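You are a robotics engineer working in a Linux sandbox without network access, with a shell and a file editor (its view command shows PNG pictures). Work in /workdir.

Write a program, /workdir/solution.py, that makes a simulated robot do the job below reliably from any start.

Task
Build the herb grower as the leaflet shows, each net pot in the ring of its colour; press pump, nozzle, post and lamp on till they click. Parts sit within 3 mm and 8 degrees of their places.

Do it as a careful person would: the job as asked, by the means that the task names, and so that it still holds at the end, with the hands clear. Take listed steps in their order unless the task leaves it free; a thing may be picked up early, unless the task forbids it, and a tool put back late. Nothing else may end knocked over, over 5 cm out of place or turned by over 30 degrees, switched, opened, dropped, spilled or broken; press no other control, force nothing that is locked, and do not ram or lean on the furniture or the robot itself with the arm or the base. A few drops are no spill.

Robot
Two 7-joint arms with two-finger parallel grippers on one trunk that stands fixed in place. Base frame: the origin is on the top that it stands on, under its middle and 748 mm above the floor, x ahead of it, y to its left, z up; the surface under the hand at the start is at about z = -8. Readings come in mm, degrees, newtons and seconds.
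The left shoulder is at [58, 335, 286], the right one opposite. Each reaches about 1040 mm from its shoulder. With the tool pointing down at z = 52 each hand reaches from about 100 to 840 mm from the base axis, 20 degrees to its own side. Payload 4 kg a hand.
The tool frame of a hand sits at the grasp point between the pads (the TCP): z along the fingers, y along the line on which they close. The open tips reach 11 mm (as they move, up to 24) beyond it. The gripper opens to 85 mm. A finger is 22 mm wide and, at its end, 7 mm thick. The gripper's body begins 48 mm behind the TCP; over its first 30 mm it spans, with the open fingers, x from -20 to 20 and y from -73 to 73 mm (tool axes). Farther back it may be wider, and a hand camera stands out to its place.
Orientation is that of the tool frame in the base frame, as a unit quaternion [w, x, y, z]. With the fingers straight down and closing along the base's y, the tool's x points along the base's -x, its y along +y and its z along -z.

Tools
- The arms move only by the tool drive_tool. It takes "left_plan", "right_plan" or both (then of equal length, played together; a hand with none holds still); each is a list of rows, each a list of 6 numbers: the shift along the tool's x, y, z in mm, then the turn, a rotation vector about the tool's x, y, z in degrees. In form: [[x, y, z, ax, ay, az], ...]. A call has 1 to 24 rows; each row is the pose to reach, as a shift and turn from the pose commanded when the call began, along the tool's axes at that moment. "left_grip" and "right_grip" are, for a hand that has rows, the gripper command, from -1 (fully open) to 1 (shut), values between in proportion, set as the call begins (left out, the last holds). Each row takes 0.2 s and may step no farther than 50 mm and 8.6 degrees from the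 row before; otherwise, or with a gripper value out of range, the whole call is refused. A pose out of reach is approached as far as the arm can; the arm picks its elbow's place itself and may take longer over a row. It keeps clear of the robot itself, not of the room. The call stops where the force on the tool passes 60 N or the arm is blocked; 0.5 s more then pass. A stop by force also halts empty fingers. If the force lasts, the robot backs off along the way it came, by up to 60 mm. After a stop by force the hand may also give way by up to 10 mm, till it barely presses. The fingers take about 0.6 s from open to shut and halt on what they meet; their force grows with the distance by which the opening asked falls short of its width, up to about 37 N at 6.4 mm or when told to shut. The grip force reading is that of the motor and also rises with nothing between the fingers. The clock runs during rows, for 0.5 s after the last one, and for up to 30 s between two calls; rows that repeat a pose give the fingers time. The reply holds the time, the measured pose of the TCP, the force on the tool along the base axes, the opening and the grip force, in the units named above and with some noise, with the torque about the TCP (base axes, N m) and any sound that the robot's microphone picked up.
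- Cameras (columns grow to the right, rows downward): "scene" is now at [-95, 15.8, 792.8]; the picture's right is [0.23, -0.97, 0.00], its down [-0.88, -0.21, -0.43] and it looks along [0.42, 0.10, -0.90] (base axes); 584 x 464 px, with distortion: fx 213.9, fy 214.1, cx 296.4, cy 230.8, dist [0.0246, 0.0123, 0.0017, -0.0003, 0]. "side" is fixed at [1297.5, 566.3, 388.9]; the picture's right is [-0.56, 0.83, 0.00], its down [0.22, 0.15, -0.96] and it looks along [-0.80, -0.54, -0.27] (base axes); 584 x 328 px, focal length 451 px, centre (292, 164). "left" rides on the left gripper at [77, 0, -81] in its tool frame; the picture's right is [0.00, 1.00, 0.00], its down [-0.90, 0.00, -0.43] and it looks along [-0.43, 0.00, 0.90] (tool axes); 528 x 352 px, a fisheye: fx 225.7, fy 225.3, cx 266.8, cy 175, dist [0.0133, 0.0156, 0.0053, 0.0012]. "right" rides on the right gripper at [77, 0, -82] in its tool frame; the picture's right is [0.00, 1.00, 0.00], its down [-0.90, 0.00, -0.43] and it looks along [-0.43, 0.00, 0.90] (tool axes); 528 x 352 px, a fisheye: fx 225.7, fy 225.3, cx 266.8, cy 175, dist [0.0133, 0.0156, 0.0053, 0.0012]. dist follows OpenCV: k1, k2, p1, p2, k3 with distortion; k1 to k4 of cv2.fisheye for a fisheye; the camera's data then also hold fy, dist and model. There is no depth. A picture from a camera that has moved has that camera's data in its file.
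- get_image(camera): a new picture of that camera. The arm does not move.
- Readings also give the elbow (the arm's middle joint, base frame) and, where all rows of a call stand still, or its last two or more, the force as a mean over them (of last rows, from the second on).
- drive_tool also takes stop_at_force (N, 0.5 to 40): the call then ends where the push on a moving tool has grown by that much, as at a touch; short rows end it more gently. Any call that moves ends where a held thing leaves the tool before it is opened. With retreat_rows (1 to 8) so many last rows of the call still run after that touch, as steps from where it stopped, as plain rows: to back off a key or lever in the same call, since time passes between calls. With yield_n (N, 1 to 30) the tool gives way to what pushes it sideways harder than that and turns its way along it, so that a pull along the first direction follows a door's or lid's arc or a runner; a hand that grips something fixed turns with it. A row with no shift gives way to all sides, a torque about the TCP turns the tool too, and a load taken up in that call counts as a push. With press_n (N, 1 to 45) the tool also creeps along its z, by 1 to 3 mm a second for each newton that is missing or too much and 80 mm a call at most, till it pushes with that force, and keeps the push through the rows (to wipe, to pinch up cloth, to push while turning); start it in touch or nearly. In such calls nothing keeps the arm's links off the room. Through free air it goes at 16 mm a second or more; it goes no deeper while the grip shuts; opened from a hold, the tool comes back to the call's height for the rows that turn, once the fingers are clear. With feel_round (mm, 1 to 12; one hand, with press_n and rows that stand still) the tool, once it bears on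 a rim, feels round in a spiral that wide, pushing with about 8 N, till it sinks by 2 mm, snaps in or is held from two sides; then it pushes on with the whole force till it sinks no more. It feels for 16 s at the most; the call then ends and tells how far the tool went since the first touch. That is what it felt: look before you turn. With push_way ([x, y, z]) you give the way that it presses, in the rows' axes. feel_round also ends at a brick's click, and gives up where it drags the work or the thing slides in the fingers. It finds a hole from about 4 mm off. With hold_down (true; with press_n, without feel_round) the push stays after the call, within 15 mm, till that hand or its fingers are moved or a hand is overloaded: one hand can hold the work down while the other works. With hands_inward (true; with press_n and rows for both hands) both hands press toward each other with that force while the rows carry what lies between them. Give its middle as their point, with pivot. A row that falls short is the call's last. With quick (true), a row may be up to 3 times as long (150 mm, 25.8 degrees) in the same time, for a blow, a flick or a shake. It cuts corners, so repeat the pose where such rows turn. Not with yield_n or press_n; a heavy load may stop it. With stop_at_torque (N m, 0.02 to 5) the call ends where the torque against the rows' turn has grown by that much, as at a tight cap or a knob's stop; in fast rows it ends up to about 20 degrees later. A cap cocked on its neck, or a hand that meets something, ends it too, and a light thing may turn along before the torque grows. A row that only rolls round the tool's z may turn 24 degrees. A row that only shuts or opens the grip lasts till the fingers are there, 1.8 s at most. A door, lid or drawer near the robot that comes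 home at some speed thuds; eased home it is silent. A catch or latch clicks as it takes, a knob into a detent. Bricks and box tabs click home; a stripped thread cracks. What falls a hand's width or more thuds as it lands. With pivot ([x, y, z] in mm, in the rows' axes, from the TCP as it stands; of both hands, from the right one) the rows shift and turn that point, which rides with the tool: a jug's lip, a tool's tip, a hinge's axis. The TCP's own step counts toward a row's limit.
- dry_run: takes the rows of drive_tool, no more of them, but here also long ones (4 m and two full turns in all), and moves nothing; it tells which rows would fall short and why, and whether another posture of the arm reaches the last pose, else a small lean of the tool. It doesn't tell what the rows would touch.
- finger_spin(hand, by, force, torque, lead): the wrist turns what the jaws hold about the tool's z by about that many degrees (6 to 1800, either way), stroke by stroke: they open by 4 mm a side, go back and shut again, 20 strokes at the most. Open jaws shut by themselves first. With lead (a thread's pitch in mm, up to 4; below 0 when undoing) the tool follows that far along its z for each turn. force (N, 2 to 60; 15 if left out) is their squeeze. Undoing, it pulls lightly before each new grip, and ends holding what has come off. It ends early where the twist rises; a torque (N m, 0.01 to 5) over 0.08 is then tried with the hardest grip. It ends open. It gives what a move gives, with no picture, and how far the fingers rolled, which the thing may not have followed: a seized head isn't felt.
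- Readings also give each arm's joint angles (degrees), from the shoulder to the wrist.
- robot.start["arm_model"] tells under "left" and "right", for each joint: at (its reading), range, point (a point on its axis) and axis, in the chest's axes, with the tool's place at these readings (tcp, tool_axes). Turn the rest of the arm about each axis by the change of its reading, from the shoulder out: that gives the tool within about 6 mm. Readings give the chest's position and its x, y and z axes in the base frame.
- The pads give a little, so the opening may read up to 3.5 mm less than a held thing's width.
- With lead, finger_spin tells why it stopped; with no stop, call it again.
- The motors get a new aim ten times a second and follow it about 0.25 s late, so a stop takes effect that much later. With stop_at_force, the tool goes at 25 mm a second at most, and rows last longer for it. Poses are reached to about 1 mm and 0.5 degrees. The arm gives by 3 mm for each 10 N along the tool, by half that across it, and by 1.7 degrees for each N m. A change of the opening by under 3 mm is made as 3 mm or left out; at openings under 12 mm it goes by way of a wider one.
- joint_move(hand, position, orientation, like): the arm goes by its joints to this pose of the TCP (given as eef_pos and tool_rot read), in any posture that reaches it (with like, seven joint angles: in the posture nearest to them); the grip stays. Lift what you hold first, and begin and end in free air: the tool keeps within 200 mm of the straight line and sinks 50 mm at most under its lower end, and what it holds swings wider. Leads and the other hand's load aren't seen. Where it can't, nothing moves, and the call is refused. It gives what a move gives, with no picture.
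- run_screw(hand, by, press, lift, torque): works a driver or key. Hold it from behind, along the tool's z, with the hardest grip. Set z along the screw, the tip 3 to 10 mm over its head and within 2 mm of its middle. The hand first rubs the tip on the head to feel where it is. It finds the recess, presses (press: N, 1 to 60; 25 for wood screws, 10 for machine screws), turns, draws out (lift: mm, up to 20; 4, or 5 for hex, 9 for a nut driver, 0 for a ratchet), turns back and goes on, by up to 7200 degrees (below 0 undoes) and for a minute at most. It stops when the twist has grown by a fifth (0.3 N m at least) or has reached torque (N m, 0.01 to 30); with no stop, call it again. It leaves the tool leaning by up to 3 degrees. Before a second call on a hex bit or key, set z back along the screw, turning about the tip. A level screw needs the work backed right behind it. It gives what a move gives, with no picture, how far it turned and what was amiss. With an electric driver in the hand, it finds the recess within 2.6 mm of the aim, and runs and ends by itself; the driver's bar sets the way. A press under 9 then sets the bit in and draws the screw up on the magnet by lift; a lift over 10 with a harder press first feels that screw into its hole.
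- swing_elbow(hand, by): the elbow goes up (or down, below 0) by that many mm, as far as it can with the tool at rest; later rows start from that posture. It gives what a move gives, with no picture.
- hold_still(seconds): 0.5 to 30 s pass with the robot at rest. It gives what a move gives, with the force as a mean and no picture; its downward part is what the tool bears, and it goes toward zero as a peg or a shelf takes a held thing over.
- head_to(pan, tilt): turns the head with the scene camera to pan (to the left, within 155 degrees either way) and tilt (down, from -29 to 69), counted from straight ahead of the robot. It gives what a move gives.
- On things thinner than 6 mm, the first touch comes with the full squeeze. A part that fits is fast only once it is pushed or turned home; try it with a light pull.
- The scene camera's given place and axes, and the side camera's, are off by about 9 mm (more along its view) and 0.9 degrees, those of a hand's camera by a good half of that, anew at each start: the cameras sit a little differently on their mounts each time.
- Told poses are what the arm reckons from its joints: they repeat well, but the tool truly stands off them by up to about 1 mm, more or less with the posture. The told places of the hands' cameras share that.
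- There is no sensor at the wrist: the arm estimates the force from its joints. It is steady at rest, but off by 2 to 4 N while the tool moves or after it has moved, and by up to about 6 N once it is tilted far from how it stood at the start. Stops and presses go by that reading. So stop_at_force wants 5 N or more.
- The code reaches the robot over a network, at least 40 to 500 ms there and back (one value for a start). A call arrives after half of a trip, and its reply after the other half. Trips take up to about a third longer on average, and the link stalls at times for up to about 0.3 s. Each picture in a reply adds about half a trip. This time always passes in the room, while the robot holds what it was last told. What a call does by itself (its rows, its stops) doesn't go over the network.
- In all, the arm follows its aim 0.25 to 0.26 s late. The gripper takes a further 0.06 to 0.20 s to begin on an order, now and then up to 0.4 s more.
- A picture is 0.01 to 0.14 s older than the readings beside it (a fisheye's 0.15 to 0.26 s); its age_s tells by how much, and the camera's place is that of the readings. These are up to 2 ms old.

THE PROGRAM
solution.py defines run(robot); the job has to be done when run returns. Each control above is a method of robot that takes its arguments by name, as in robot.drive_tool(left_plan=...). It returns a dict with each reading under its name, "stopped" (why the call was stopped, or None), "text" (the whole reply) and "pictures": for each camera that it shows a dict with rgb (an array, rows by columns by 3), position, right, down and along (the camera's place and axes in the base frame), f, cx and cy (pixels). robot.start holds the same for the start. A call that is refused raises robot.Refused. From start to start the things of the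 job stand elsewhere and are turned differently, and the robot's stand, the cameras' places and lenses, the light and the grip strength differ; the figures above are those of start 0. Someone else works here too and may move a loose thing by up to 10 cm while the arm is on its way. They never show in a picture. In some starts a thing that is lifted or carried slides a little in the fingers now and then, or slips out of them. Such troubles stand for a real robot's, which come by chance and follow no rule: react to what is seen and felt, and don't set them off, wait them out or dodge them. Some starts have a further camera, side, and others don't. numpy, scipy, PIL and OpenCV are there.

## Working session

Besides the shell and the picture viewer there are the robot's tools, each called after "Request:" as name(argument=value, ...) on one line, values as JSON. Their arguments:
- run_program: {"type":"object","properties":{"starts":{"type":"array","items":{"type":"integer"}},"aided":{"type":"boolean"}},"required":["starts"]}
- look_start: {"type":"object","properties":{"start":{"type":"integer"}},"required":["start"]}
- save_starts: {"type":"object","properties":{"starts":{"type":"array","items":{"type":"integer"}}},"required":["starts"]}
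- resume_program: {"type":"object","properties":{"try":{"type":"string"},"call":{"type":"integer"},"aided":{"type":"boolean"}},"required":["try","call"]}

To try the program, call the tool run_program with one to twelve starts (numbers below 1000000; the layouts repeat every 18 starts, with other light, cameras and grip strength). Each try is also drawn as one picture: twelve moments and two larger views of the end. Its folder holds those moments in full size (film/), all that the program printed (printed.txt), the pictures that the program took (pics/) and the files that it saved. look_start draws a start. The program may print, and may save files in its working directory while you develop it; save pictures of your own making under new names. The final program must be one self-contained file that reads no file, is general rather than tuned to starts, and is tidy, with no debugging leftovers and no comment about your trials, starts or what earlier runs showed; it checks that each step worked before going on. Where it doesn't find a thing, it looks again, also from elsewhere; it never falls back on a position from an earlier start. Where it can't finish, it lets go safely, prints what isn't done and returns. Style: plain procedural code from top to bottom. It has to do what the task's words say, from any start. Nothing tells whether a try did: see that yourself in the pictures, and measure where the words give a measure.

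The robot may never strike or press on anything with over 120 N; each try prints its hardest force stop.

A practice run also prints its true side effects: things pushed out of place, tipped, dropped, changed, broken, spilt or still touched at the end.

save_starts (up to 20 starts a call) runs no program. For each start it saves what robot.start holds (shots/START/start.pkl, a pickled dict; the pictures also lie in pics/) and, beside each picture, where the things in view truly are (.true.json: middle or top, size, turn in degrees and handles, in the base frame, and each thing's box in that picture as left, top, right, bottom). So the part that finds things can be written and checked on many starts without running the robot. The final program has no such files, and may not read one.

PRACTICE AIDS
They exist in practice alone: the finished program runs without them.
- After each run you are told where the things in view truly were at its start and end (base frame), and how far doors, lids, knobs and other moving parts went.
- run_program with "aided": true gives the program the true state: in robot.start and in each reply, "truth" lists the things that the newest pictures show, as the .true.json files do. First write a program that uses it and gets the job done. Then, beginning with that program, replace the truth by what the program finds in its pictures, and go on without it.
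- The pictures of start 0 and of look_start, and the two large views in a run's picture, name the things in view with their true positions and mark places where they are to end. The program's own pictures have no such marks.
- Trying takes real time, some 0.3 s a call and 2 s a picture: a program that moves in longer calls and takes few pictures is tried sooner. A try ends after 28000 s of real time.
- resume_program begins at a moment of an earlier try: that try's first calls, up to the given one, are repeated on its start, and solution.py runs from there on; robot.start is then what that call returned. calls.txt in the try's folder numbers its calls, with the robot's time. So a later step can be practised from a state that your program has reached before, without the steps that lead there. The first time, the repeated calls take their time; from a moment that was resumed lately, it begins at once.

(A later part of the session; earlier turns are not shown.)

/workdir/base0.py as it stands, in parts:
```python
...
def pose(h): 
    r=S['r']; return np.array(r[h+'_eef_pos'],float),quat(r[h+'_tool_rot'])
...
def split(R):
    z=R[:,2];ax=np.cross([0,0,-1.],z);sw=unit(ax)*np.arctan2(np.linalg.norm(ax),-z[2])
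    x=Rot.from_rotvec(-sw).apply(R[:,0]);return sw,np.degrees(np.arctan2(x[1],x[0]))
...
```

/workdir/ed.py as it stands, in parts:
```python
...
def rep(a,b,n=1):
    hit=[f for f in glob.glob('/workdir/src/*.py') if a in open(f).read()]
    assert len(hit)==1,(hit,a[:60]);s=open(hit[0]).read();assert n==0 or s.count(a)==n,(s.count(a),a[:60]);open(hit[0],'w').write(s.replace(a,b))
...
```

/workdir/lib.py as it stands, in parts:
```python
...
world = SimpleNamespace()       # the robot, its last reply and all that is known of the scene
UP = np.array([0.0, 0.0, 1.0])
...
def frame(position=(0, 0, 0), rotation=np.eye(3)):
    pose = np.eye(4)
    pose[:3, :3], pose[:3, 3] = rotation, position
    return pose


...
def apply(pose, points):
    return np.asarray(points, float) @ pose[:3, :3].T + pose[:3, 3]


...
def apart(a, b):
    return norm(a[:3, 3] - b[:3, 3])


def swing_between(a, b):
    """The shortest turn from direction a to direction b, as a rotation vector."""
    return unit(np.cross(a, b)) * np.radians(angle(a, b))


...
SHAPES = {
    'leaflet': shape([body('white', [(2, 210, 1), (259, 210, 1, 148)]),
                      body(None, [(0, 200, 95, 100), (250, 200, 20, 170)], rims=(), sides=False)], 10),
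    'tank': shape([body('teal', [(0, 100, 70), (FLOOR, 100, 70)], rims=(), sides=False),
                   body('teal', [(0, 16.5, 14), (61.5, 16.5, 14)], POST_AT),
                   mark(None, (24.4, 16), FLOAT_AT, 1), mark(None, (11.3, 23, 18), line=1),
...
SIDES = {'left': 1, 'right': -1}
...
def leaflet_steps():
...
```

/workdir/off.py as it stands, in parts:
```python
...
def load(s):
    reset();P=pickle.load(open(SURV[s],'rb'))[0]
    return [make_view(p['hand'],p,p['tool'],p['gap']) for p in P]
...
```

```bash
cd /workdir && cat src/g_skills.py src/h_main.py; cat mk.py ed.py off.py t7.py; cat dev/survey0.py
```

```text
# ---------------------------------------------------------------- going and looking

SURVEY = {      # x, y, yaw and tilt of the tool for the first look at the table
    'right': [(470, -230, 135, 5), (560, -280, 75, 15), (430, -200, -10, 25), (540, -60, -55, 20),
              (660, -120, 0, 20), (630, 90, 25, 20), (480, 120, 90, 30)],
    'left': [(470, 370, -135, 5), (480, 470, -80, 15), (690, 430, -45, 25), (400, 400, 10, 25),
             (700, 240, 0, 25), (540, 200, 55, 20), (630, 50, -25, 20), (480, 20, -90, 30)]}


def at_height(pose, z):
    return raised(pose, z - pose[2, 3])


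def travel(hand, target, gap=None):
    """Goes up and over everything to the target, or to the lowest safe place above it."""
    start = tool_pose(hand)
    rows = [start] + glide(hand, start, at_height(target, start[2, 3]), 38)
    heights = safe_heights(hand, rows, max(gap or 0, opening(hand)))
    heights[-1] = max(heights[-1], target[2, 3])
    numbers = np.arange(len(rows))
    heights = np.maximum(heights, start[2, 3] - 25 * numbers)
    heights = (heights - 25 * (abs(numbers[:, None] - numbers) - 1).clip(0)).max(1)
    heights = np.minimum(np.maximum.accumulate(heights), np.maximum.accumulate(heights[::-1])[::-1])
    rows = [at_height(row, z) for row, z in zip(rows, heights)]
    world.parked.discard(hand)
    if heights[0] > start[2, 3] + 3 and not move(hand, rows[0], step=30):
        return False
    arrived = drive(hand, rows[1:] + rows[-1:], gap) and apart(tool_pose(hand), rows[-1]) < 15
    lift_elbow(hand)
    return arrived


def park(hand):
    if hand not in world.parked:
        side = SIDES[hand]
        travel(hand, pointing((400, 540 * side, 300), -50 * side))
        world.parked.add(hand)


def make_way(hand):
    for other in SIDES:
        if other != hand:
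            park(other)


def survey_views():
    views = []
    for hand, stops in SURVEY.items():
        make_way(hand)
        for x, y, yaw, tilt in stops:
            travel(hand, pointing((x, y, 300), yaw, tilt), None if world.held[hand] else 85)
            views.append(take_view(hand))
    return views


def views_round(point, distance=290):
    """Pictures of a point from up to four sides, by the hand that gets round it best."""
    choices = []
    for hand in SIDES:
        poses = []
        for yaw in (-130, -45, 40, 125):
            for tilt in (0, 15, 30):
                pose = pointing(point, yaw, tilt) @ frame((0.43 * distance - 77, 0, 81 - 0.9 * distance))
                pose = at_height(pose, max(pose[2, 3], safe_heights(hand, [pose], 85)[0]))
                if strain(hand, pose) < 0.9:
                    poses.append(pose)
                    break
        poses.sort(key=lambda pose: posture(hand, pose).roll)
        choices.append((len(poses) - 0.5 * (hand in world.parked) - 2 * bool(world.held[hand]), hand, poses))
    _, hand, poses = max(choices, key=lambda choice: choice[0])
    make_way(hand)
    views = []
    for pose in poses:
        travel(hand, pose, None if world.held[hand] else 85)
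        views.append(take_view(hand))
    return views


def lost():
    held = [load.thing for load in world.held.values() if load]
    return [t for t in world.things if t.pose is None and not t.seat and not any(t is h for h in held)]


def review(views):
    """Brings the places of all things up to date with the views, and looks for lost ones."""
    for thing in besides():
        near = [v for v in nearest_views(views, middle(thing), 5) if norm(camera(v)[:3, 3] - middle(thing)) < 480]
        if not thing.seat and len(near) > 1 and track(thing, near) is False:
            set_pose(thing, None)
    find([thing.kind for thing in lost()], views, upset=True)


def search(thing):
    """Looks round where the thing was last, and then all over the table if anything is missing."""
    review(views_round(np.r_[thing.last_place[:2], world.table + 30]))
    if lost():
        review(survey_views())


def survey():
    """Finds the table and the parts, and how the hand cameras really sit."""
    for hand in SIDES:
        move(hand, at_height(tool_pose(hand), 330))
    views = survey_views()
    calibrate_by_fingers(views)
    kinds = [thing.kind for thing in world.things]
    for _ in range(2):
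        for thing in world.things:
            thing.pose = None
        find(kinds[:3], views)
        calibrate(views, besides(), (6, 4, 3, 2))
    find(['leaflet'], views)
    find(kinds, views)
    calibrate(views, besides(named('leaflet')), (3, 2, 2))
    labels, _ = ndimage.label(ndimage.binary_opening(overhead(views, world.table)['wood'] > 0.7, iterations=3))
    cells = np.argwhere(labels == np.bincount(labels[labels > 0], minlength=2).argmax())
    world.table_top = cv2.fillConvexPoly(np.zeros(labels.shape, np.uint8), cv2.convexHull(cells[:, ::-1]), 1) > 0
    if lost():
        review(survey_views())


def named(kind):
    return next(thing for thing in world.things if thing.kind == kind)


# ---------------------------------------------------------------- taking and putting

SQUEEZES = {'filter': 4, 'pot': 4.5, 'pellet': 4, 'dome': 4}       # the rest get the full grip
PRESS_ON = {'pump': (30.6, 15), 'nozzle': (22.6, 0), 'post': (193.6, 0), 'lamp': (22.4, 0)}     # z, opening
PEEKS = {'deck': (-90, 0, -20), 'lamp': (0, 40, 0)}     # from where the load doesn't hide the seat
HOVERS = {'pump': 16, 'nozzle': 20, 'float': 29, 'filter': 16, 'deck': 30, 'pot': 39, 'pellet': 46,
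          'dome': 26, 'cap': 15, 'post': 45, 'lamp': 25}


def lower(hand, pose, step=5, limit=9):
    """Goes to the pose slowly and stops at a touch. Returns how far it stayed above it."""
    drive(hand, glide(hand, tool_pose(hand), pose, step) + [pose], stop_at_force=limit)
    return tool_pose(hand)[2, 3] - pose[2, 3]


def rise(hand):
    pose = tool_pose(hand)
    return move(hand, at_height(pose, max(safe_heights(hand, [pose], opening(hand))[0], pose[2, 3] + 30)), step=25)


def holding(hand):
    """Whether the load is still between the fingers; if not, it is given up for lost."""
    held = world.held[hand]
    held.thing.last_place = apply(tool_pose(hand) @ held.pose, SHAPES[held.thing.kind].centre)
    if opening(hand) < held.empty + 0.8:
        world.held[hand] = None
        world.robot.hold_still(seconds=2)
    return bool(world.held[hand])


def take(plan):
    """Looks at the thing again, grips it and lifts it. True if it is then in the hand."""
    thing, hand = plan.thing, plan.hand
    make_way(hand)
    if not travel(hand, raised(thing.pose @ plan.grip, 55), 85):
        return False
    view = take_view(hand)
    for other in [thing] + [t for t in besides(thing) if not t.seat]:
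        before = other.pose
        if norm(middle(other) - middle(thing)) < SHAPES[other.kind].radius + 70:
            if track(other, [view]) is False and not other.doubted:
                other.doubted = True
                search(other)
                return False
            if apart(before, other.pose) > 4:
                return False
    grasp = thing.pose @ plan.grip
    move(hand, at_height(grasp, tool_pose(hand)[2, 3] - 10), plan.take_gap, 5)
    if lower(hand, grasp) < 2:
        empty = max(0, plan.width - SQUEEZES.get(family(thing.kind), 9))
        set_fingers(hand, empty)
        if max(plan.width - 3.6, empty + 0.8) < opening(hand) < plan.width + 2.5:
            world.held[hand] = SimpleNamespace(thing=thing, hand=hand, width=plan.width, empty=empty,
                                               pose=inv(tool_pose(hand)) @ thing.pose)
            thing.pose, thing.doubted = None, False
            rise(hand)
            return holding(hand)
        set_fingers(hand, plan.take_gap)
    rise(hand)
    search(thing)
    return False


def measure_load(hand, view):
    """Sees how the load really sits in the fingers."""
    held, model = world.held[hand], SHAPES[world.held[hand].thing.kind]
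    bare = SimpleNamespace(**{**vars(view), 'loads': []})
    pad = view.tool @ frame((0, 0, tip_reach(held.width) - 8))
    starts = [raised(pad @ turn('y', tilt) @ inv(pad) @ view.tool @ held.pose, -slide)
              for slide in (0, 4, 8, 13, -4) for tilt in (0, -10, 10)]
    loose = 1 if model.large else 2
    score, pose = best_fit(held.thing.kind, starts, [bare], [], np.array([1, 0.4, 1.5, 0.4 * loose, loose, 0.5]),
                           view.tool[:3, :3])
    if (score or 0) > SEEN:
        held.pose = inv(view.tool) @ pose


def press(hand, deepest):
    """Pushes straight down, step by step, till it clicks. The arm's give is made up for."""
    start = aim = tool_pose(hand)
    rest = force(hand) * (1, 1, 0)
    for _ in range(22):
        now = tool_pose(hand)
        if 'snap' in world.sounds or force(hand)[2] > 51 or now[2, 3] < deepest:
            break
        aside = (0.5 * (now - start)[:3, 3] + 0.1 * (force(hand) - rest))[:2]
        target = at_height(frame(np.r_[aside, 0]) @ start, now[2, 3] - (3 if force(hand)[2] < 40 else 1.5))
        aim = aim @ inv(now) @ target
        if not drive(hand, [target, target]):
            return 'snap' in world.sounds
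    now = tool_pose(hand)
    drive(hand, glide(hand, now, now @ inv(aim) @ now, 8))
    return 'snap' in world.sounds


def press_with_tips(thing, hand):
    """Presses a part that stands in its seat from above, with the finger tips."""
    height, gap = PRESS_ON[thing.kind]
    x = tool_pose(hand)[:3, 0]
    target = pointing(apply(thing.pose, (0, 0, height + tip_reach(gap))), np.degrees(np.arctan2(x[1], x[0])))
    move(hand, raised(target, 30), gap, 8)
    if lower(hand, raised(target, -2), 2.5, 7) < 12:
        press(hand, target[2, 3] - 3)
    move(hand, raised(target, 45), step=20)
    return 'snap' in world.sounds


def put(plan):
    """Carries the load to the plan's end, sets it down there and lets go. True if it went home."""
    thing, hand, seat = plan.thing, plan.hand, plan.seat
    held = world.held[hand]
    hover = HOVERS[family(thing.kind)] if seat else 15
    on_base = inv(seat.base.pose) @ plan.end if seat else None

    def target():
        return (seat.base.pose @ on_base if seat else plan.end) @ inv(held.pose)

    peek = frame(PEEKS.get(thing.kind, (0, 0, 0)))
    arrived = travel(hand, raised(target(), hover + 15) @ peek)
    if not holding(hand) or not arrived:
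        return False
    views, planned = [take_view(hand)], target()
    measure_load(hand, views[0])
    if seat and not see_base(seat.base, views):
        return False
    if apart(planned, target()) > 20 or angle(planned[:3, 2], target()[:3, 2]) > 12:
        return False
    for nudge in [(0, 0), (0, 0), (1.2, 0), (-1.2, 0), (0, 1.2), (0, -1.2)]:
        move(hand, at_height(target(), tool_pose(hand)[2, 3]))
        move(hand, raised(target(), hover), step=20)
        if not holding(hand):
            return False
        views = views[:1] + [take_view(hand)]
        measure_load(hand, views[1])
        if seat:
            see_base(seat.base, views if thing.kind in PEEKS else views[1:])
        end = frame(nudge + (0,)) @ target()
        move(hand, raised(end, hover - 3))
        world.sounds = ''
        short = lower(hand, raised(end, -1), 2.5, 7) - 1
        if not holding(hand):
            return False
        if short < (6 if seat and thing.kind in PRESS_ON else 2.5) or not seat:
            break
        move(hand, raised(end, hover), step=15)
    else:
        rise(hand)
        return False
    clicked = not seat or thing.kind not in PRESS_ON or press(hand, end[2, 3] - 3)
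    set_fingers(hand, plan.end_gap)
    world.held[hand] = None
    set_pose(thing, seat.base.pose @ seat.pose if seat else plan.end)
    rise(hand)
    return clicked or press_with_tips(thing, hand)


def see_base(base, views):
    """Measures the part that a seat is on. False if it is no longer there."""
    seen = track(base, views, (3, 3, 1.5, 0, 0, 2) if base.kind != 'post' else (1.5, 1.5, 0.3, 0, 0, 0.3))
    if seen and base.kind == 'tank':
        change = base.pose[2, 3] - world.table
        world.table += change
        for thing in besides(base):
            if not thing.seat:
                set_pose(thing, raised(thing.pose, change))
    return True


def sits_right(thing, seat, views):
    see_base(seat.base, views)
    goal = seat.base.pose @ seat.pose
    score, pose = best_fit(thing.kind, [goal], views, besides(thing), np.array([2, 2, 2, 4, 4, 4]))
    thing.pose = goal
    return score, inv(goal) @ pose


# ---------------------------------------------------------------- the job

def leaflet_steps():
    tank, deck, post = named('tank'), named('deck'), named('post')
    steps = [('pump', tank, (0, 0, FLOOR)), ('nozzle', tank, (0, 0, FLOOR + 30.6)),
             ('float', tank, FLOAT_AT + (FLOOR,)), ('filter', tank, FILTER_AT + (FLOOR,)),
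             ('deck', tank, (0, 0, DECK_TOP - 11))]
    steps += [(colour + ' pot', deck, at + (-20.6,)) for colour, at in RINGS.items()]
    steps += [('pellet', deck, at + (-18.6,)) for at in RINGS.values()]
    steps += [('dome', deck, at + (14.1,)) for at in RINGS.values()]
    steps += [('cap', deck, CAP_AT + (3.1,)), ('post', tank, POST_AT + (30,)), ('lamp', post, (0, 0, 177))]
    return [SimpleNamespace(kind=kind, base=base, pose=frame(place)) for kind, base, place in steps]


def install(seat):
    for _ in range(8):
        held = next((load for load in world.held.values() if load), None)
        loose = [thing for thing in world.things if thing.kind == seat.kind and not thing.seat]
        if held:
            plan = plan_move(held.thing, seat, held)
        elif lost():
            search(lost()[0])
            continue
        else:
            plans = [plan for plan in (plan_move(thing, seat) for thing in loose) if plan]
            plan = min(plans, key=lambda plan: plan.cost, default=None)
        if plan is None:
            return False
        if (held or take(plan)) and put(plan) and plan.seat:
            sits_right(plan.thing, seat, [take_view(plan.hand)])
            plan.thing.seat = seat
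            return True
    return False


def run(robot):
    kinds = ['tank', 'deck', 'lamp', 'leaflet', 'post', 'pump', 'filter', 'nozzle', 'cap']
    kinds += [colour + ' pot' for colour in RINGS] + ['float'] + 4 * ['pellet'] + 4 * ['dome']
    vars(world).update(
        robot=robot, reply=robot.start, sounds='', table=-5.0, parked=set(),
        mount={hand: frame() for hand in SIDES}, casts={hand: [] for hand in SIDES},
        held={hand: None for hand in SIDES},
        things=[SimpleNamespace(kind=kind, pose=None, seat=None, doubted=False, last_place=np.array([550.0, 100, 0]))
                for kind in kinds])
    survey()
    for seat in leaflet_steps():
        if not install(seat):
            print('Not done:', seat.kind)
            break
    for hand in SIDES:
        park(hand)
import sys,glob
# mk.py [piece-letters|all] [dev files...]
which=sys.argv[1] if len(sys.argv)>1 else 'all'
fs=[f for f in sorted(glob.glob('/workdir/src/*.py')) if which=='all' or f.split('/')[-1][0] in which]
src=''.join(open(f).read() for f in fs).rstrip('\n')+'\n'
open('/workdir/sol.py','w').write(src)
for f in sys.argv[2:]: src+='\n\n'+open('/workdir/dev/'+f+'.py').read()
open('/workdir/solution.py','w').write(src)
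compile(src,'solution.py','exec')
import glob
def rep(a,b,n=1):
    hit=[f for f in glob.glob('/workdir/src/*.py') if a in open(f).read()]
    assert len(hit)==1,(hit,a[:60]);s=open(hit[0]).read();assert n==0 or s.count(a)==n,(s.count(a),a[:60]);open(hit[0],'w').write(s.replace(a,b))
def fn(name,new):
    import re
    hit=[f for f in glob.glob('/workdir/src/*.py') if '\ndef %s('%name in open(f).read()];assert len(hit)==1,(name,hit)
    s=open(hit[0]).read();i=s.index('\ndef %s('%name)+1;j=s.find('\n\n\n',i);j=len(s) if j<0 else j+3
    open(hit[0],'w').write(s[:i]+(new.strip('\n')+'\n\n\n' if new.strip() else '')+s[j:])
import sys,os,glob,json,pickle,time,subprocess
os.environ['OMP_NUM_THREADS']=os.environ['OPENBLAS_NUM_THREADS']='1'
src=''.join(open(f).read() for f in sorted(glob.glob('/workdir/src/*.py')))
if not os.path.exists('/workdir/lib.py') or open('/workdir/lib.py').read()!=src: open('/workdir/lib.py','w').write(src)
import lib
from lib import *
from mont import mont
cv2.setNumThreads(1)
np.set_printoptions(suppress=True,precision=2,linewidth=200)
NS=SimpleNamespace
NAME={'herb grower tank':'tank','filter block':'filter','level float':'float','planting deck':'deck','peat pellet':'pellet','seedling dome':'dome'}
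SURV={int(f.split('start')[1].split('/')[0]):f for f in glob.glob('/workdir/runs/00[89]_*/mypics.pkl')}
def truth(s):
    out={}
    for f in glob.glob(f'/workdir/shots/{s}/pics/*.true.json'):
        for t in json.load(open(f))['things']:
            k=NAME.get(t['name'],t['name'].replace(' net',''))
            T=frame((*t['centre'][:2],t['foot_top_z'][0]))@turn('z',t['yaw'])
            if k=='tank':T=T@frame((0,-14,0))
            out[k,tuple(t['centre'])]=NS(kind=k,pose=T,placed=False)
    return list(out.values())
def reset():
    world.mount={h:frame() for h in SIDES};world.table=-4.;world.things=[];world.casts={h:[] for h in SIDES}
def load(s):
    reset();P=pickle.load(open(SURV[s],'rb'))[0]
    return [make_view(p['hand'],p,p['tool'],p['gap']) for p in P]
def yaw(T): return np.degrees(np.arctan2(T[1,0],T[0,0]))
def six(T): return np.r_[T[:3,3],Rotation.from_matrix(T[:3,:3]).as_rotvec(degrees=True)]
def draw(v,items,box=None,scale=2,others=True):
    uvs=[]
    for it in items:
        m,T=(SHAPES[it.kind],it.pose) if hasattr(it,'kind') else it
        uvs.append(project(v,apply(T,m.points[visible_edges(m,T,v,[o for o in items if o is not it and hasattr(o,'kind')] if hasattr(it,'kind') else None)])))
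    if box is None: box=(0,0,528,352)
    if isinstance(box,int):
        a=uvs[0] if len(uvs[0]) else np.array([[264,176]]);c=(a.min(0)+a.max(0))/2;r=np.ptp(a,axis=0).max()/2+box;box=np.r_[c-r,c+r].astype(int).clip(0)
    x0,y0,x1,y1=box;im=v.rgb[y0:y1,x0:x1,::-1].clip(0,255).astype(np.uint8)
    if scale>20: scale=scale/max(im.shape[:2])
    im=cv2.resize(im,None,fx=scale,fy=scale,interpolation=cv2.INTER_CUBIC)
    for uv in uvs:
        for u in (uv-[x0,y0]+.5)*scale-.5: cv2.circle(im,tuple((u*16).astype(int)),8 if scale<3 else 13,(255,0,255),-1,cv2.LINE_AA,4)
    return im
from off import *
import multiprocessing as mp
def job(s):
    V=load(s);t0=time.time();c=world.casts
    lib.survey_views=lambda:(world.casts.update(c),V)[1];lib.move=lambda *a,**k:0;lib.park=lambda h:0;o=[]
    def install(seat):
        if seat.kind=='pump':
            o.append('%d %.0fs lost %s'%(s,time.time()-t0,[t.kind for t in lost()]));pickle.dump({k:v for k,v in vars(world).items() if k!='robot'},open(f'data/w{s}.pkl','wb'))
        for _ in range(3):
            P=[p for p in (plan_move(t,seat) for t in besides() if t.kind==seat.kind and not t.seat) if p]
            if not P:o.append('**NO '+seat.kind);t=[t for t in world.things if t.kind==seat.kind and not t.seat][0];t.seat=seat;set_pose(t,seat.base.pose@seat.pose);return True
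            p=min(P,key=lambda p:p.cost);a,b=p.thing.pose@p.grip,p.end@p.grip;world.parked=set(SIDES)-{p.hand}
            if p.cost>2.5 or not p.seat:o.append('%s%s %s%.1f t%.0f/%.0f r%.0f/%.0f'%(seat.kind[:4],'' if p.seat else '>up' if p.end[2,2]>.9 else '>lie',p.hand[0],p.cost,angle(a[:3,2],-UP),angle(b[:3,2],-UP),p.take_gap-p.width-5,p.end_gap-p.width-5))
            set_pose(p.thing,p.end)
            if p.seat:p.thing.seat=seat;set_pose(p.thing,seat.base.pose@seat.pose);return True
    lib.install=install;run(NS(start=pickle.load(open(SURV[s],'rb'))[2]))
    return ', '.join(o)+' %.0fs'%(time.time()-t0)
if __name__=='__main__':
    for o in mp.Pool(2).imap(job,[int(a) for a in sys.argv[1:]] or sorted(SURV)):print(o,flush=True)
import pickle,time,os
PICS=[]
def pic(h,tag=''):
    p=dict(world.robot.get_image(camera=h)['pictures'][h]);p['tool']=tool_pose(h);p['gap']=opening(h);p['hand']=h;p['tag']=tag;PICS.append(p)
    return p
VIEWS=[(470,300,-135,5),(480,400,-80,15),(690,360,-45,25),(400,330,10,25),(700,170,0,25),(540,130,55,20),(630,-20,-25,20),(480,-50,-90,30)]
def run(robot):
    world.robot,world.reply,world.sounds=robot,robot.start,''
```

```bash
cd /workdir && time timeout 570 python t7.py 2>&1 | cut -c1-600
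```

```text
1 24s lost [], pump>lie l10.8 t0/0 r13/13, pump l5.8 t68/22 r13/13, filt l2.6 t15/15 r13/5, gree>up l4.7 t22/22 r13/13, post>up l7.2 t15/75 r13/13 53s
2 23s lost [], filt>up l4.1 t0/0 r13/13, post>up l6.1 t30/60 r13/13, lamp l4.0 t0/0 r13/5 48s
3 24s lost [], deck l2.6 t0/0 r13/13, post>up l7.3 t30/60 r13/13 48s
4 24s lost [], post>up l8.0 t30/60 r13/13 47s
5 22s lost [], filt l2.7 t8/8 r8/5, post>up l5.4 t30/60 r13/13 43s
6 21s lost [], post>up l7.8 t30/60 r13/13 41s
7 20s lost [], pump>lie r10.1 t15/15 r13/13, pump l4.8 t68/22 r13/13, deck l2.7 t15/15 r13/13, post>up l5.8 t45/45 r13/13, lamp l3.1 t15/15 r13/5 45s
8 20s lost [], pump>up r7.1 t30/60 r13/13, **NO deck, post>up l5.5 t30/60 r13/13 44s
10 23s lost [], post>up l5.8 t30/60 r13/13, lamp l2.9 t0/0 r13/3 44s
11 22s lost [], pump>up r8.0 t30/60 r13/13, filt>up l3.8 t0/0 r13/13, deck l4.7 t15/15 r13/13, post>up l5.5 t30/60 r13/13 46s
12 19s lost [], pump>lie r13.3 t15/15 r8/13, pump r5.5 t68/22 r8/13, post>up l5.3 t30/60 r13/13 43s
13 19s lost [], pump>lie r10.3 t0/0 r13/13, pump l5.7 t60/30 r13/13, filt l2.6 t0/0 r3/5, post>up r6.5 t0/90 r13/13 44s
14 24s lost [], pump>up l7.2 t30/60 r13/13, filt>up l5.0 t22/22 r13/13, gree>up l5.4 t30/30 r13/13, yell l3.7 t15/15 r13/13, dome l2.7 t15/15 r13/5, post>up l7.2 t15/75 r13/13 55s
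15 25s lost [], pump>up l6.3 t30/60 r13/13, filt l3.7 t8/8 r13/5, deck r3.0 t8/8 r13/13, post>up r7.1 t0/90 r13/13 51s
16 25s lost [], post>up l7.1 t30/60 r13/13 49s
17 24s lost [], pump>lie r10.8 t0/0 r13/13, pump>up l7.0 t45/45 r13/13, post>up l6.4 t30/60 r13/13 51s
real	6m18.561s
user	12m23.870s
sys	0m2.150s
```

View /workdir/start0/pics/000_scene.png

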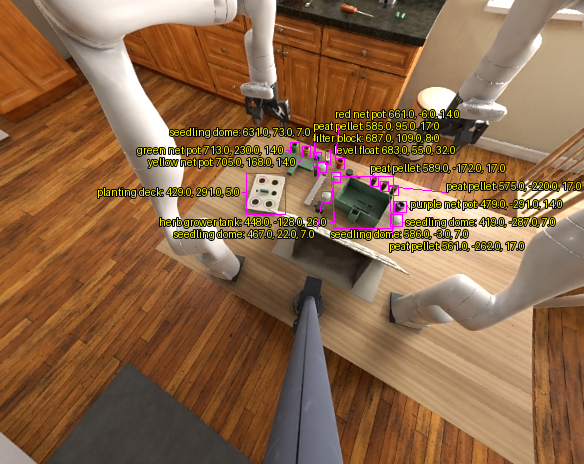

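```bash
cd /workdir && df -h . | tail -1; du -sh runs; ls runs | head -30; ls runs/009_start5 runs/009_start5/pics | head -50; head -8 runs/009_start5/calls.txt | cut -c1-200; cat runs/009_start5/pics/$(ls runs/009_start5/pics | grep json | sed -n 8p) | cut -c1-900; cat mont.py
```

```text
/dev/vda        252G  2.3G   79G   3% /
509M	runs
002_start0
003_start0
004_start0
005_start0
007_start0
008_start1
008_start2
008_start3
008_start4
009_start10
009_start11
009_start12
009_start13
009_start14
009_start15
009_start16
009_start17
009_start5
009_start6
009_start7
009_start8
runs/009_start5:
calls.txt
film
film.png
mypics.pkl
pics
printed.txt
solution.py

runs/009_start5/pics:
000_left.json
000_left.png
000_right.json
000_right.png
000_scene.json
000_scene.png
000_side.json
000_side.png
008_right.json
008_right.png
010_right.json
010_right.png
013_right.json
013_right.png
015_right.json
015_right.png
018_right.json
018_right.png
020_right.json
020_right.png
023_right.json
023_right.png
027_right.json
027_right.png
031_left.json
031_left.png
033_left.json
033_left.png
036_left.json
036_left.png
038_left.json
038_left.png
041_left.json
041_left.png
043_left.json
043_left.png
046_left.json
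046_left.png
048_left.json
048_left.png
1 1.6 s drive_tool
2 4.5 s swing_elbow
3 5.8 s drive_tool
4 9.5 s drive_tool
5 12.0 s drive_tool
6 12.1 s get_image
7 15.1 s drive_tool
8 15.3 s get_image
{"position": [433.3, -266.4, 405.5], "right": [-0.1806, -0.9836, 0.0007], "down": [-0.9835, 0.1806, 0.0068], "along": [-0.0069, 0.0006, -1.0], "f": 225.7, "cx": 266.8, "cy": 175.0, "fy": 225.3, "dist": [0.0133, 0.0156, 0.0053, 0.0012], "model": "fisheye", "age_s": 0.256}
import sys,cv2,numpy as np
def mont(ims,cols,out,scale=1,labels=None):
    ims=[cv2.imread(i) if isinstance(i,str) else i for i in ims]
    ims=[cv2.resize(i,None,fx=scale,fy=scale,interpolation=cv2.INTER_CUBIC if scale>=1 else cv2.INTER_AREA) for i in ims]
    h=max(i.shape[0] for i in ims);w=max(i.shape[1] for i in ims)
    rows=(len(ims)+cols-1)//cols
    M=np.zeros((rows*h,cols*w,3),np.uint8)
    for k,i in enumerate(ims):
        M[k//cols*h:k//cols*h+i.shape[0],k%cols*w:k%cols*w+i.shape[1]]=i
        if labels: cv2.putText(M,str(labels[k]),(k%cols*w+3,k//cols*h+14),0,0.45,(0,255,255),1)
    cv2.imwrite(out,M)
if __name__=='__main__':
    mont(sys.argv[4:],int(sys.argv[2]),sys.argv[1],float(sys.argv[3]))
```

```bash
cd /workdir && cat > dev/log.py <<'EOF'
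import pickle,time,os,copy,traceback,glob
cv2.setNumThreads(1)
np.set_printoptions(suppress=True,precision=1,linewidth=200)
D=SimpleNamespace(n=0,depth=0,f=None)
def log(*a):
    if D.f is None: D.f=open('log.txt','a')
    print(' '*D.depth+' '.join(str(x) for x in a),file=D.f,flush=True)
def six(T):
    if T is None: return 'None'
    s=swing_between(UP if T[2,2]>-0.2 else -UP,T[:3,2]);x=Rotation.from_rotvec(-s).apply(T[:3,0]);s=np.degrees(s)
    return '[%.1f %.1f %.1f |%.1f %.1f y%.1f]'%(*T[:3,3],s[0],s[1],np.degrees(np.arctan2(x[1],x[0])))
def brief(a):
    if isinstance(a,np.ndarray): return six(a) if a.shape==(4,4) else str(a)
    if isinstance(a,float): return '%.2f'%a
    if isinstance(a,(list,)): return '[%d]'%len(a)
    if isinstance(a,tuple): return '('+', '.join(brief(x) for x in a)+')'
    if hasattr(a,'grip'): return 'PLAN %s %s cost %.1f seat %s gaps %.0f/%.0f/%.0f from %s to %s'%(a.thing.kind,a.hand,a.cost,bool(a.seat),a.width,a.take_gap,a.end_gap,six(a.thing.pose@a.grip) if a.thing.pose is not None else 'hand',six(a.end@a.grip))
    if hasattr(a,'kind'): return a.kind
    if hasattr(a,'rgb'): return 'view%d'%a.n
    return str(a)[:60]
def state(): return {k:v for k,v in vars(world).items() if k not in('robot','reply')}
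class Proxy:
    def __init__(s,r): s.r=r;s.start=r.start;s.Refused=r.Refused
    def __getattr__(s,name):
        def call(**k):
            try: r=getattr(s.r,name)(**k)
            except s.r.Refused as e:
                log('#REFUSED',name,str(e)[:200]);raise
            D.n+=1
            if 'left_eef_pos' in r:
                for h in [h for h in SIDES if h+'_plan' in k or k.get('hand')==h]:
                    w,x,y,z=r[h+'_tool_rot']
                    log('#%d %.1fs %s %s n%d'%(D.n,r['clock'],name[:5],h[0],len(k.get(h+'_plan',[]))),six(frame(r[h+'_eef_pos'],Rotation.from_quat([x,y,z,w]).as_matrix())),'F',np.array(r[h+'_force']),'gap %.1f/%.0f'%(r[h+'_finger_gap'],r[h+'_finger_force']),'HEARD '+str(r['heard']) if r.get('heard') else '','STOP '+str(r['stopped'])[:90] if r['stopped'] else '')
                if r.get('heard') and name=='hold_still': log('HEARD',r['heard'])
            elif r.get('heard'): log('HEARD(img)',r['heard'])
            return r
        return call
def wrap(name,after=None,quiet=False):
    f=globals()[name]
    def g(*a,**k):
        t=time.process_time()
        if not quiet: log('>'+name,*[brief(x) for x in a])
        D.depth+=1
        pre=after(a,None) if after else None
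        try: r=f(*a,**k)
        finally: D.depth-=1
        t=time.process_time()-t
        log('<'+name,*([brief(x) for x in a[:1]] if quiet else []),brief(r),after(a,pre) if after else '','cpu%.1f'%t if t>1 else '')
        return r
    globals()[name]=g
def _moved(a,pre):
    if pre is None: return [a[0].pose]
    return six(a[0].pose)+' d'+six(inv(pre[0])@a[0].pose) if pre[0] is not None and a[0].pose is not None else six(a[0].pose)
def _load(a,pre):
    h=world.held[a[0]]
    if not h: return 'nothing'
    if pre is None: return [h.pose]
    c=frame(SHAPES[h.thing.kind].centre);return 'in tool d %s rot %s'%(((h.pose@c)-(pre[0]@c))[:3,3],Rotation.from_matrix((h.pose@inv(pre[0]))[:3,:3]).as_rotvec(degrees=True))
_tv=take_view
def take_view(hand):
    v=_tv(hand);v.n=D.n;os.makedirs('views',exist_ok=True)
    d={k:x for k,x in vars(v).items() if k not in('fingers','loads','colours','rgb')};d['rgb']=v.rgb.astype(np.uint8)
    pickle.dump((d,{k:x for k,x in state().items() if k!='table_top'}),open('views/%04d.pkl'%D.n,'wb'));log('view',D.n,hand)
    return v
for n in 'take put press press_with_tips search survey sits_right inspect clear_way settle push_aside'.split():
    if n in globals(): wrap(n)
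for n in 'plan_move best_fit'.split(): wrap(n,quiet=True)
wrap('track',_moved,True);wrap('measure_load',_load,True)
_install=install
def install(seat,*a):
    D.step=getattr(D,'step',-1)+1
    log('=====',seat.kind,'call',D.n,'table %.1f'%world.table)
    os.makedirs('states',exist_ok=True);pickle.dump((state(),D.n,world.reply['clock']),open('states/%04d.pkl'%D.n,'wb'))
    if seat.kind==globals().get('STOP_AT'): raise SystemExit
    return _install(seat,*a)
_survey=survey
def survey():
    if world.reply['clock']<5: return _survey()
    here=os.getcwd().split('_start')[-1].split('_')[0]
    for f in sorted(glob.glob('/workdir/runs/*_start%s*/states/*.pkl'%here))[::-1]:
        st,n,clock=pickle.load(open(f,'rb'))
        if f.split('/')[3] in open('/workdir/dev/resume.txt').read().split() and abs(clock-world.reply['clock'])<0.3:
            vars(world).update(st);D.n=n;log('resumed from',f);return
    raise RuntimeError('no state %s %s'%(os.getcwd(),world.reply['clock']))
_run=run
def run(robot):
    t=time.time()
    try: _run(Proxy(robot))
    except SystemExit: pass
    except Exception:
        log(traceback.format_exc());print(traceback.format_exc()[-500:])
    log('END calls',D.n,'clock',world.reply['clock'],'real %.0f cpu %.0f'%(time.time()-t,time.process_time()))
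    for t in world.things: log('FINAL',t.kind,bool(t.seat),six(t.pose))
    pickle.dump((state(),D.n,world.reply['clock']),open('final.pkl','wb'))
EOF
python - <<'EOF'
from ed import *
rep("""    for seat in leaflet_steps():
        if not install(seat):""","""    for seat in leaflet_steps():
        if any(t.seat and t.seat.base is seat.base and apart(t.seat.pose, seat.pose) < 1 and t.kind == seat.kind for t in world.things):
            continue
        if not install(seat):""")
EOF
python mk.py all log
```

```text
(no output)
```

```bash
cd /workdir && python - <<'EOF'
from ed import *
rep("""        if any(t.seat and t.seat.base is seat.base and apart(t.seat.pose, seat.pose) < 1 and t.kind == seat.kind for t in world.things):
            continue
""","")
s=open('dev/log.py').read()
s=s.replace("""    D.step=getattr(D,'step',-1)+1
""","""    if any(t.seat and t.seat.base is seat.base and apart(t.seat.pose, seat.pose) < 5 and t.kind == seat.kind for t in world.things): return True
""")
open('dev/log.py','w').write(s)
EOF
python mk.py all log
```

```text
(no output)
```

Request:
run_program(starts=[6,16,15])

```text
start 6: the program ran to its end; ended at 501 s after 383 calls; force stops 0; side effects: herb grower rose is still touched; picture: runs/010_start6/film.png
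truly, at the start (base frame, mm): herb grower tank middle [461.0, -33.0, 32.0], turned 88.0 degrees; filter block middle [697.0, 161.0, 14.0], turned 154.0 degrees; level float middle [553.0, 192.0, 38.0], turned 170.0 degrees; planting deck middle [349.0, 354.0, 11.0], turned 95.0 degrees; green net pot middle [718.0, 336.0, 20.0], turned -9.0 degrees; peat pellet middle [608.0, -62.0, 23.0], turned 170.0 degrees; seedling dome middle [640.0, 166.0, 13.0], turned 80.0 degrees; yellow net pot middle [707.0, 266.0, 20.0], turned -15.0 degrees; peat pellet middle [502.0, 290.0, 23.0], turned -132.0 degrees; seedling dome middle [566.0, 98.0, 13.0], turned 170.0 degrees; purple net pot middle [552.0, -223.0, 20.0], turned -154.0 degrees; peat pellet middle [608.0, -130.0, 23.0], turned 176.0 degrees; seedling dome middle [449.0, -205.0, 13.0], turned 80.0 degrees; red net pot middle [655.0, 94.0, 20.0], turned 138.0 degrees; peat pellet middle [591.0, -172.0, 23.0], turned 86.0 degrees; seedling dome middle [507.0, 109.0, 13.0], turned 170.0 degrees
truly, at the end (base frame, mm): herb grower tank middle [467.0, -35.0, 32.0], turned 88.0 degrees; filter block middle [697.0, 161.0, 14.0], turned 154.0 degrees; level float middle [553.0, 192.0, 38.0], turned 170.0 degrees; planting deck middle [349.0, 354.0, 11.0], turned 95.0 degrees; green net pot middle [718.0, 336.0, 20.0], turned -9.0 degrees; peat pellet middle [608.0, -62.0, 23.0], turned 170.0 degrees; seedling dome middle [640.0, 166.0, 13.0], turned 80.0 degrees; yellow net pot middle [707.0, 266.0, 20.0], turned -15.0 degrees; peat pellet middle [502.0, 290.0, 23.0], turned -132.0 degrees; seedling dome middle [566.0, 98.0, 13.0], turned 170.0 degrees; purple net pot middle [552.0, -223.0, 20.0], turned -154.0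 degrees; peat pellet middle [608.0, -130.0, 23.0], turned 176.0 degrees; seedling dome middle [449.0, -205.0, 13.0], turned 80.0 degrees; red net pot middle [655.0, 94.0, 20.0], turned 138.0 degrees; peat pellet middle [591.0, -172.0, 23.0], turned 86.0 degrees; seedling dome middle [507.0, 109.0, 13.0], turned 170.0 degrees
Not done: nozzle

start 16: the program ran to its end; ended at 198 s after 103 calls; force stops 0; side effects: none; picture: runs/010_start16/film.png
truly, at the start (base frame, mm): herb grower tank middle [451.0, -15.0, 34.0], turned 74.0 degrees; filter block middle [696.0, 231.0, 16.0], turned 170.0 degrees; level float middle [685.0, 131.0, 40.0], turned -37.0 degrees; planting deck middle [423.0, 360.0, 13.0], turned 80.0 degrees; green net pot middle [704.0, 378.0, 22.0], turned 65.0 degrees; peat pellet middle [612.0, -220.0, 25.0], turned 97.0 degrees; seedling dome middle [633.0, 199.0, 15.0], turned 84.0 degrees; yellow net pot middle [695.0, 299.0, 22.0], turned -1.0 degrees; peat pellet middle [585.0, 214.0, 25.0], turned 174.0 degrees; seedling dome middle [566.0, 125.0, 15.0], turned 174.0 degrees; purple net pot middle [535.0, -183.0, 22.0], turned -6.0 degrees; peat pellet middle [565.0, -245.0, 25.0], turned -35.0 degrees; seedling dome middle [475.0, -188.0, 15.0], turned 84.0 degrees; red net pot middle [627.0, 129.0, 22.0], turned -6.0 degrees; peat pellet middle [605.0, -46.0, 25.0], turned 0.0 degrees; seedling dome middle [506.0, 131.0, 15.0], turned 174.0 degrees
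truly, at the end (base frame, mm): herb grower tank middle [420.0, -11.0, 34.0], turned 74.0 degrees; filter block middle [696.0, 231.0, 16.0], turned 170.0 degrees; level float middle [685.0, 131.0, 40.0], turned -37.0 degrees; planting deck middle [423.0, 360.0, 13.0], turned 80.0 degrees; green net pot middle [704.0, 378.0, 22.0], turned 65.0 degrees; peat pellet middle [612.0, -220.0, 25.0], turned 97.0 degrees; seedling dome middle [633.0, 199.0, 15.0], turned 84.0 degrees; yellow net pot middle [695.0, 299.0, 22.0], turned -1.0 degrees; peat pellet middle [585.0, 214.0, 25.0], turned 174.0 degrees; seedling dome middle [566.0, 125.0, 15.0], turned 174.0 degrees; purple net pot middle [535.0, -183.0, 22.0], turned -6.0 degrees; peat pellet middle [565.0, -245.0, 25.0], turned -35.0 degrees; seedling dome middle [475.0, -188.0, 15.0], turned 84.0 degrees; red net pot middle [627.0, 129.0, 22.0], turned -6.0 degrees; peat pellet middle [605.0, -46.0, 25.0], turned 0.0 degrees; seedling dome middle [506.0, 131.0, 15.0], turned 174.0 degrees
Not done: pump

start 15: the program ran to its end; ended at 593 s after 398 calls; force stops 0; side effects: herb grower rose is still touched; picture: runs/010_start15/film.png
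truly, at the start (base frame, mm): herb grower tank middle [508.0, -100.0, 34.0], turned 80.0 degrees; filter block middle [712.0, 84.0, 16.0], turned 87.0 degrees; level float middle [677.0, -115.0, 40.0], turned 53.0 degrees; planting deck middle [329.0, 315.0, 13.0], turned 50.0 degrees; green net pot middle [739.0, 314.0, 22.0], turned -5.0 degrees; peat pellet middle [635.0, -56.0, 25.0], turned 161.0 degrees; seedling dome middle [661.0, 127.0, 15.0], turned 79.0 degrees; yellow net pot middle [711.0, 200.0, 22.0], turned -34.0 degrees; peat pellet middle [609.0, 148.0, 25.0], turned 164.0 degrees; seedling dome middle [588.0, 59.0, 15.0], turned 169.0 degrees; purple net pot middle [531.0, -245.0, 22.0], turned -11.0 degrees; peat pellet middle [614.0, -165.0, 25.0], turned 171.0 degrees; seedling dome middle [470.0, -244.0, 15.0], turned 79.0 degrees; red net pot middle [649.0, 58.0, 22.0], turned -11.0 degrees; peat pellet middle [576.0, -291.0, 25.0], turned -77.0 degrees; seedling dome middle [527.0, 67.0, 15.0], turned 163.0 degrees
truly, at the end (base frame, mm): herb grower tank middle [503.0, -109.0, 34.0], turned 79.0 degrees; filter block middle [712.0, 84.0, 16.0], turned 87.0 degrees; level float middle [677.0, -115.0, 40.0], turned 53.0 degrees; planting deck middle [329.0, 315.0, 13.0], turned 50.0 degrees; green net pot middle [739.0, 314.0, 22.0], turned -5.0 degrees; peat pellet middle [635.0, -56.0, 25.0], turned 161.0 degrees; seedling dome middle [661.0, 127.0, 15.0], turned 79.0 degrees; yellow net pot middle [711.0, 200.0, 22.0], turned -34.0 degrees; peat pellet middle [609.0, 148.0, 25.0], turned 164.0 degrees; seedling dome middle [588.0, 59.0, 15.0], turned 169.0 degrees; purple net pot middle [531.0, -245.0, 22.0], turned -11.0 degrees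; peat pellet middle [614.0, -165.0, 25.0], turned 171.0 degrees; seedling dome middle [470.0, -244.0, 15.0], turned 79.0 degrees; red net pot middle [649.0, 58.0, 22.0], turned -11.0 degrees; peat pellet middle [576.0, -291.0, 25.0], turned -77.0 degrees; seedling dome middle [527.0, 67.0, 15.0], turned 163.0 degrees
Not done: nozzle
```

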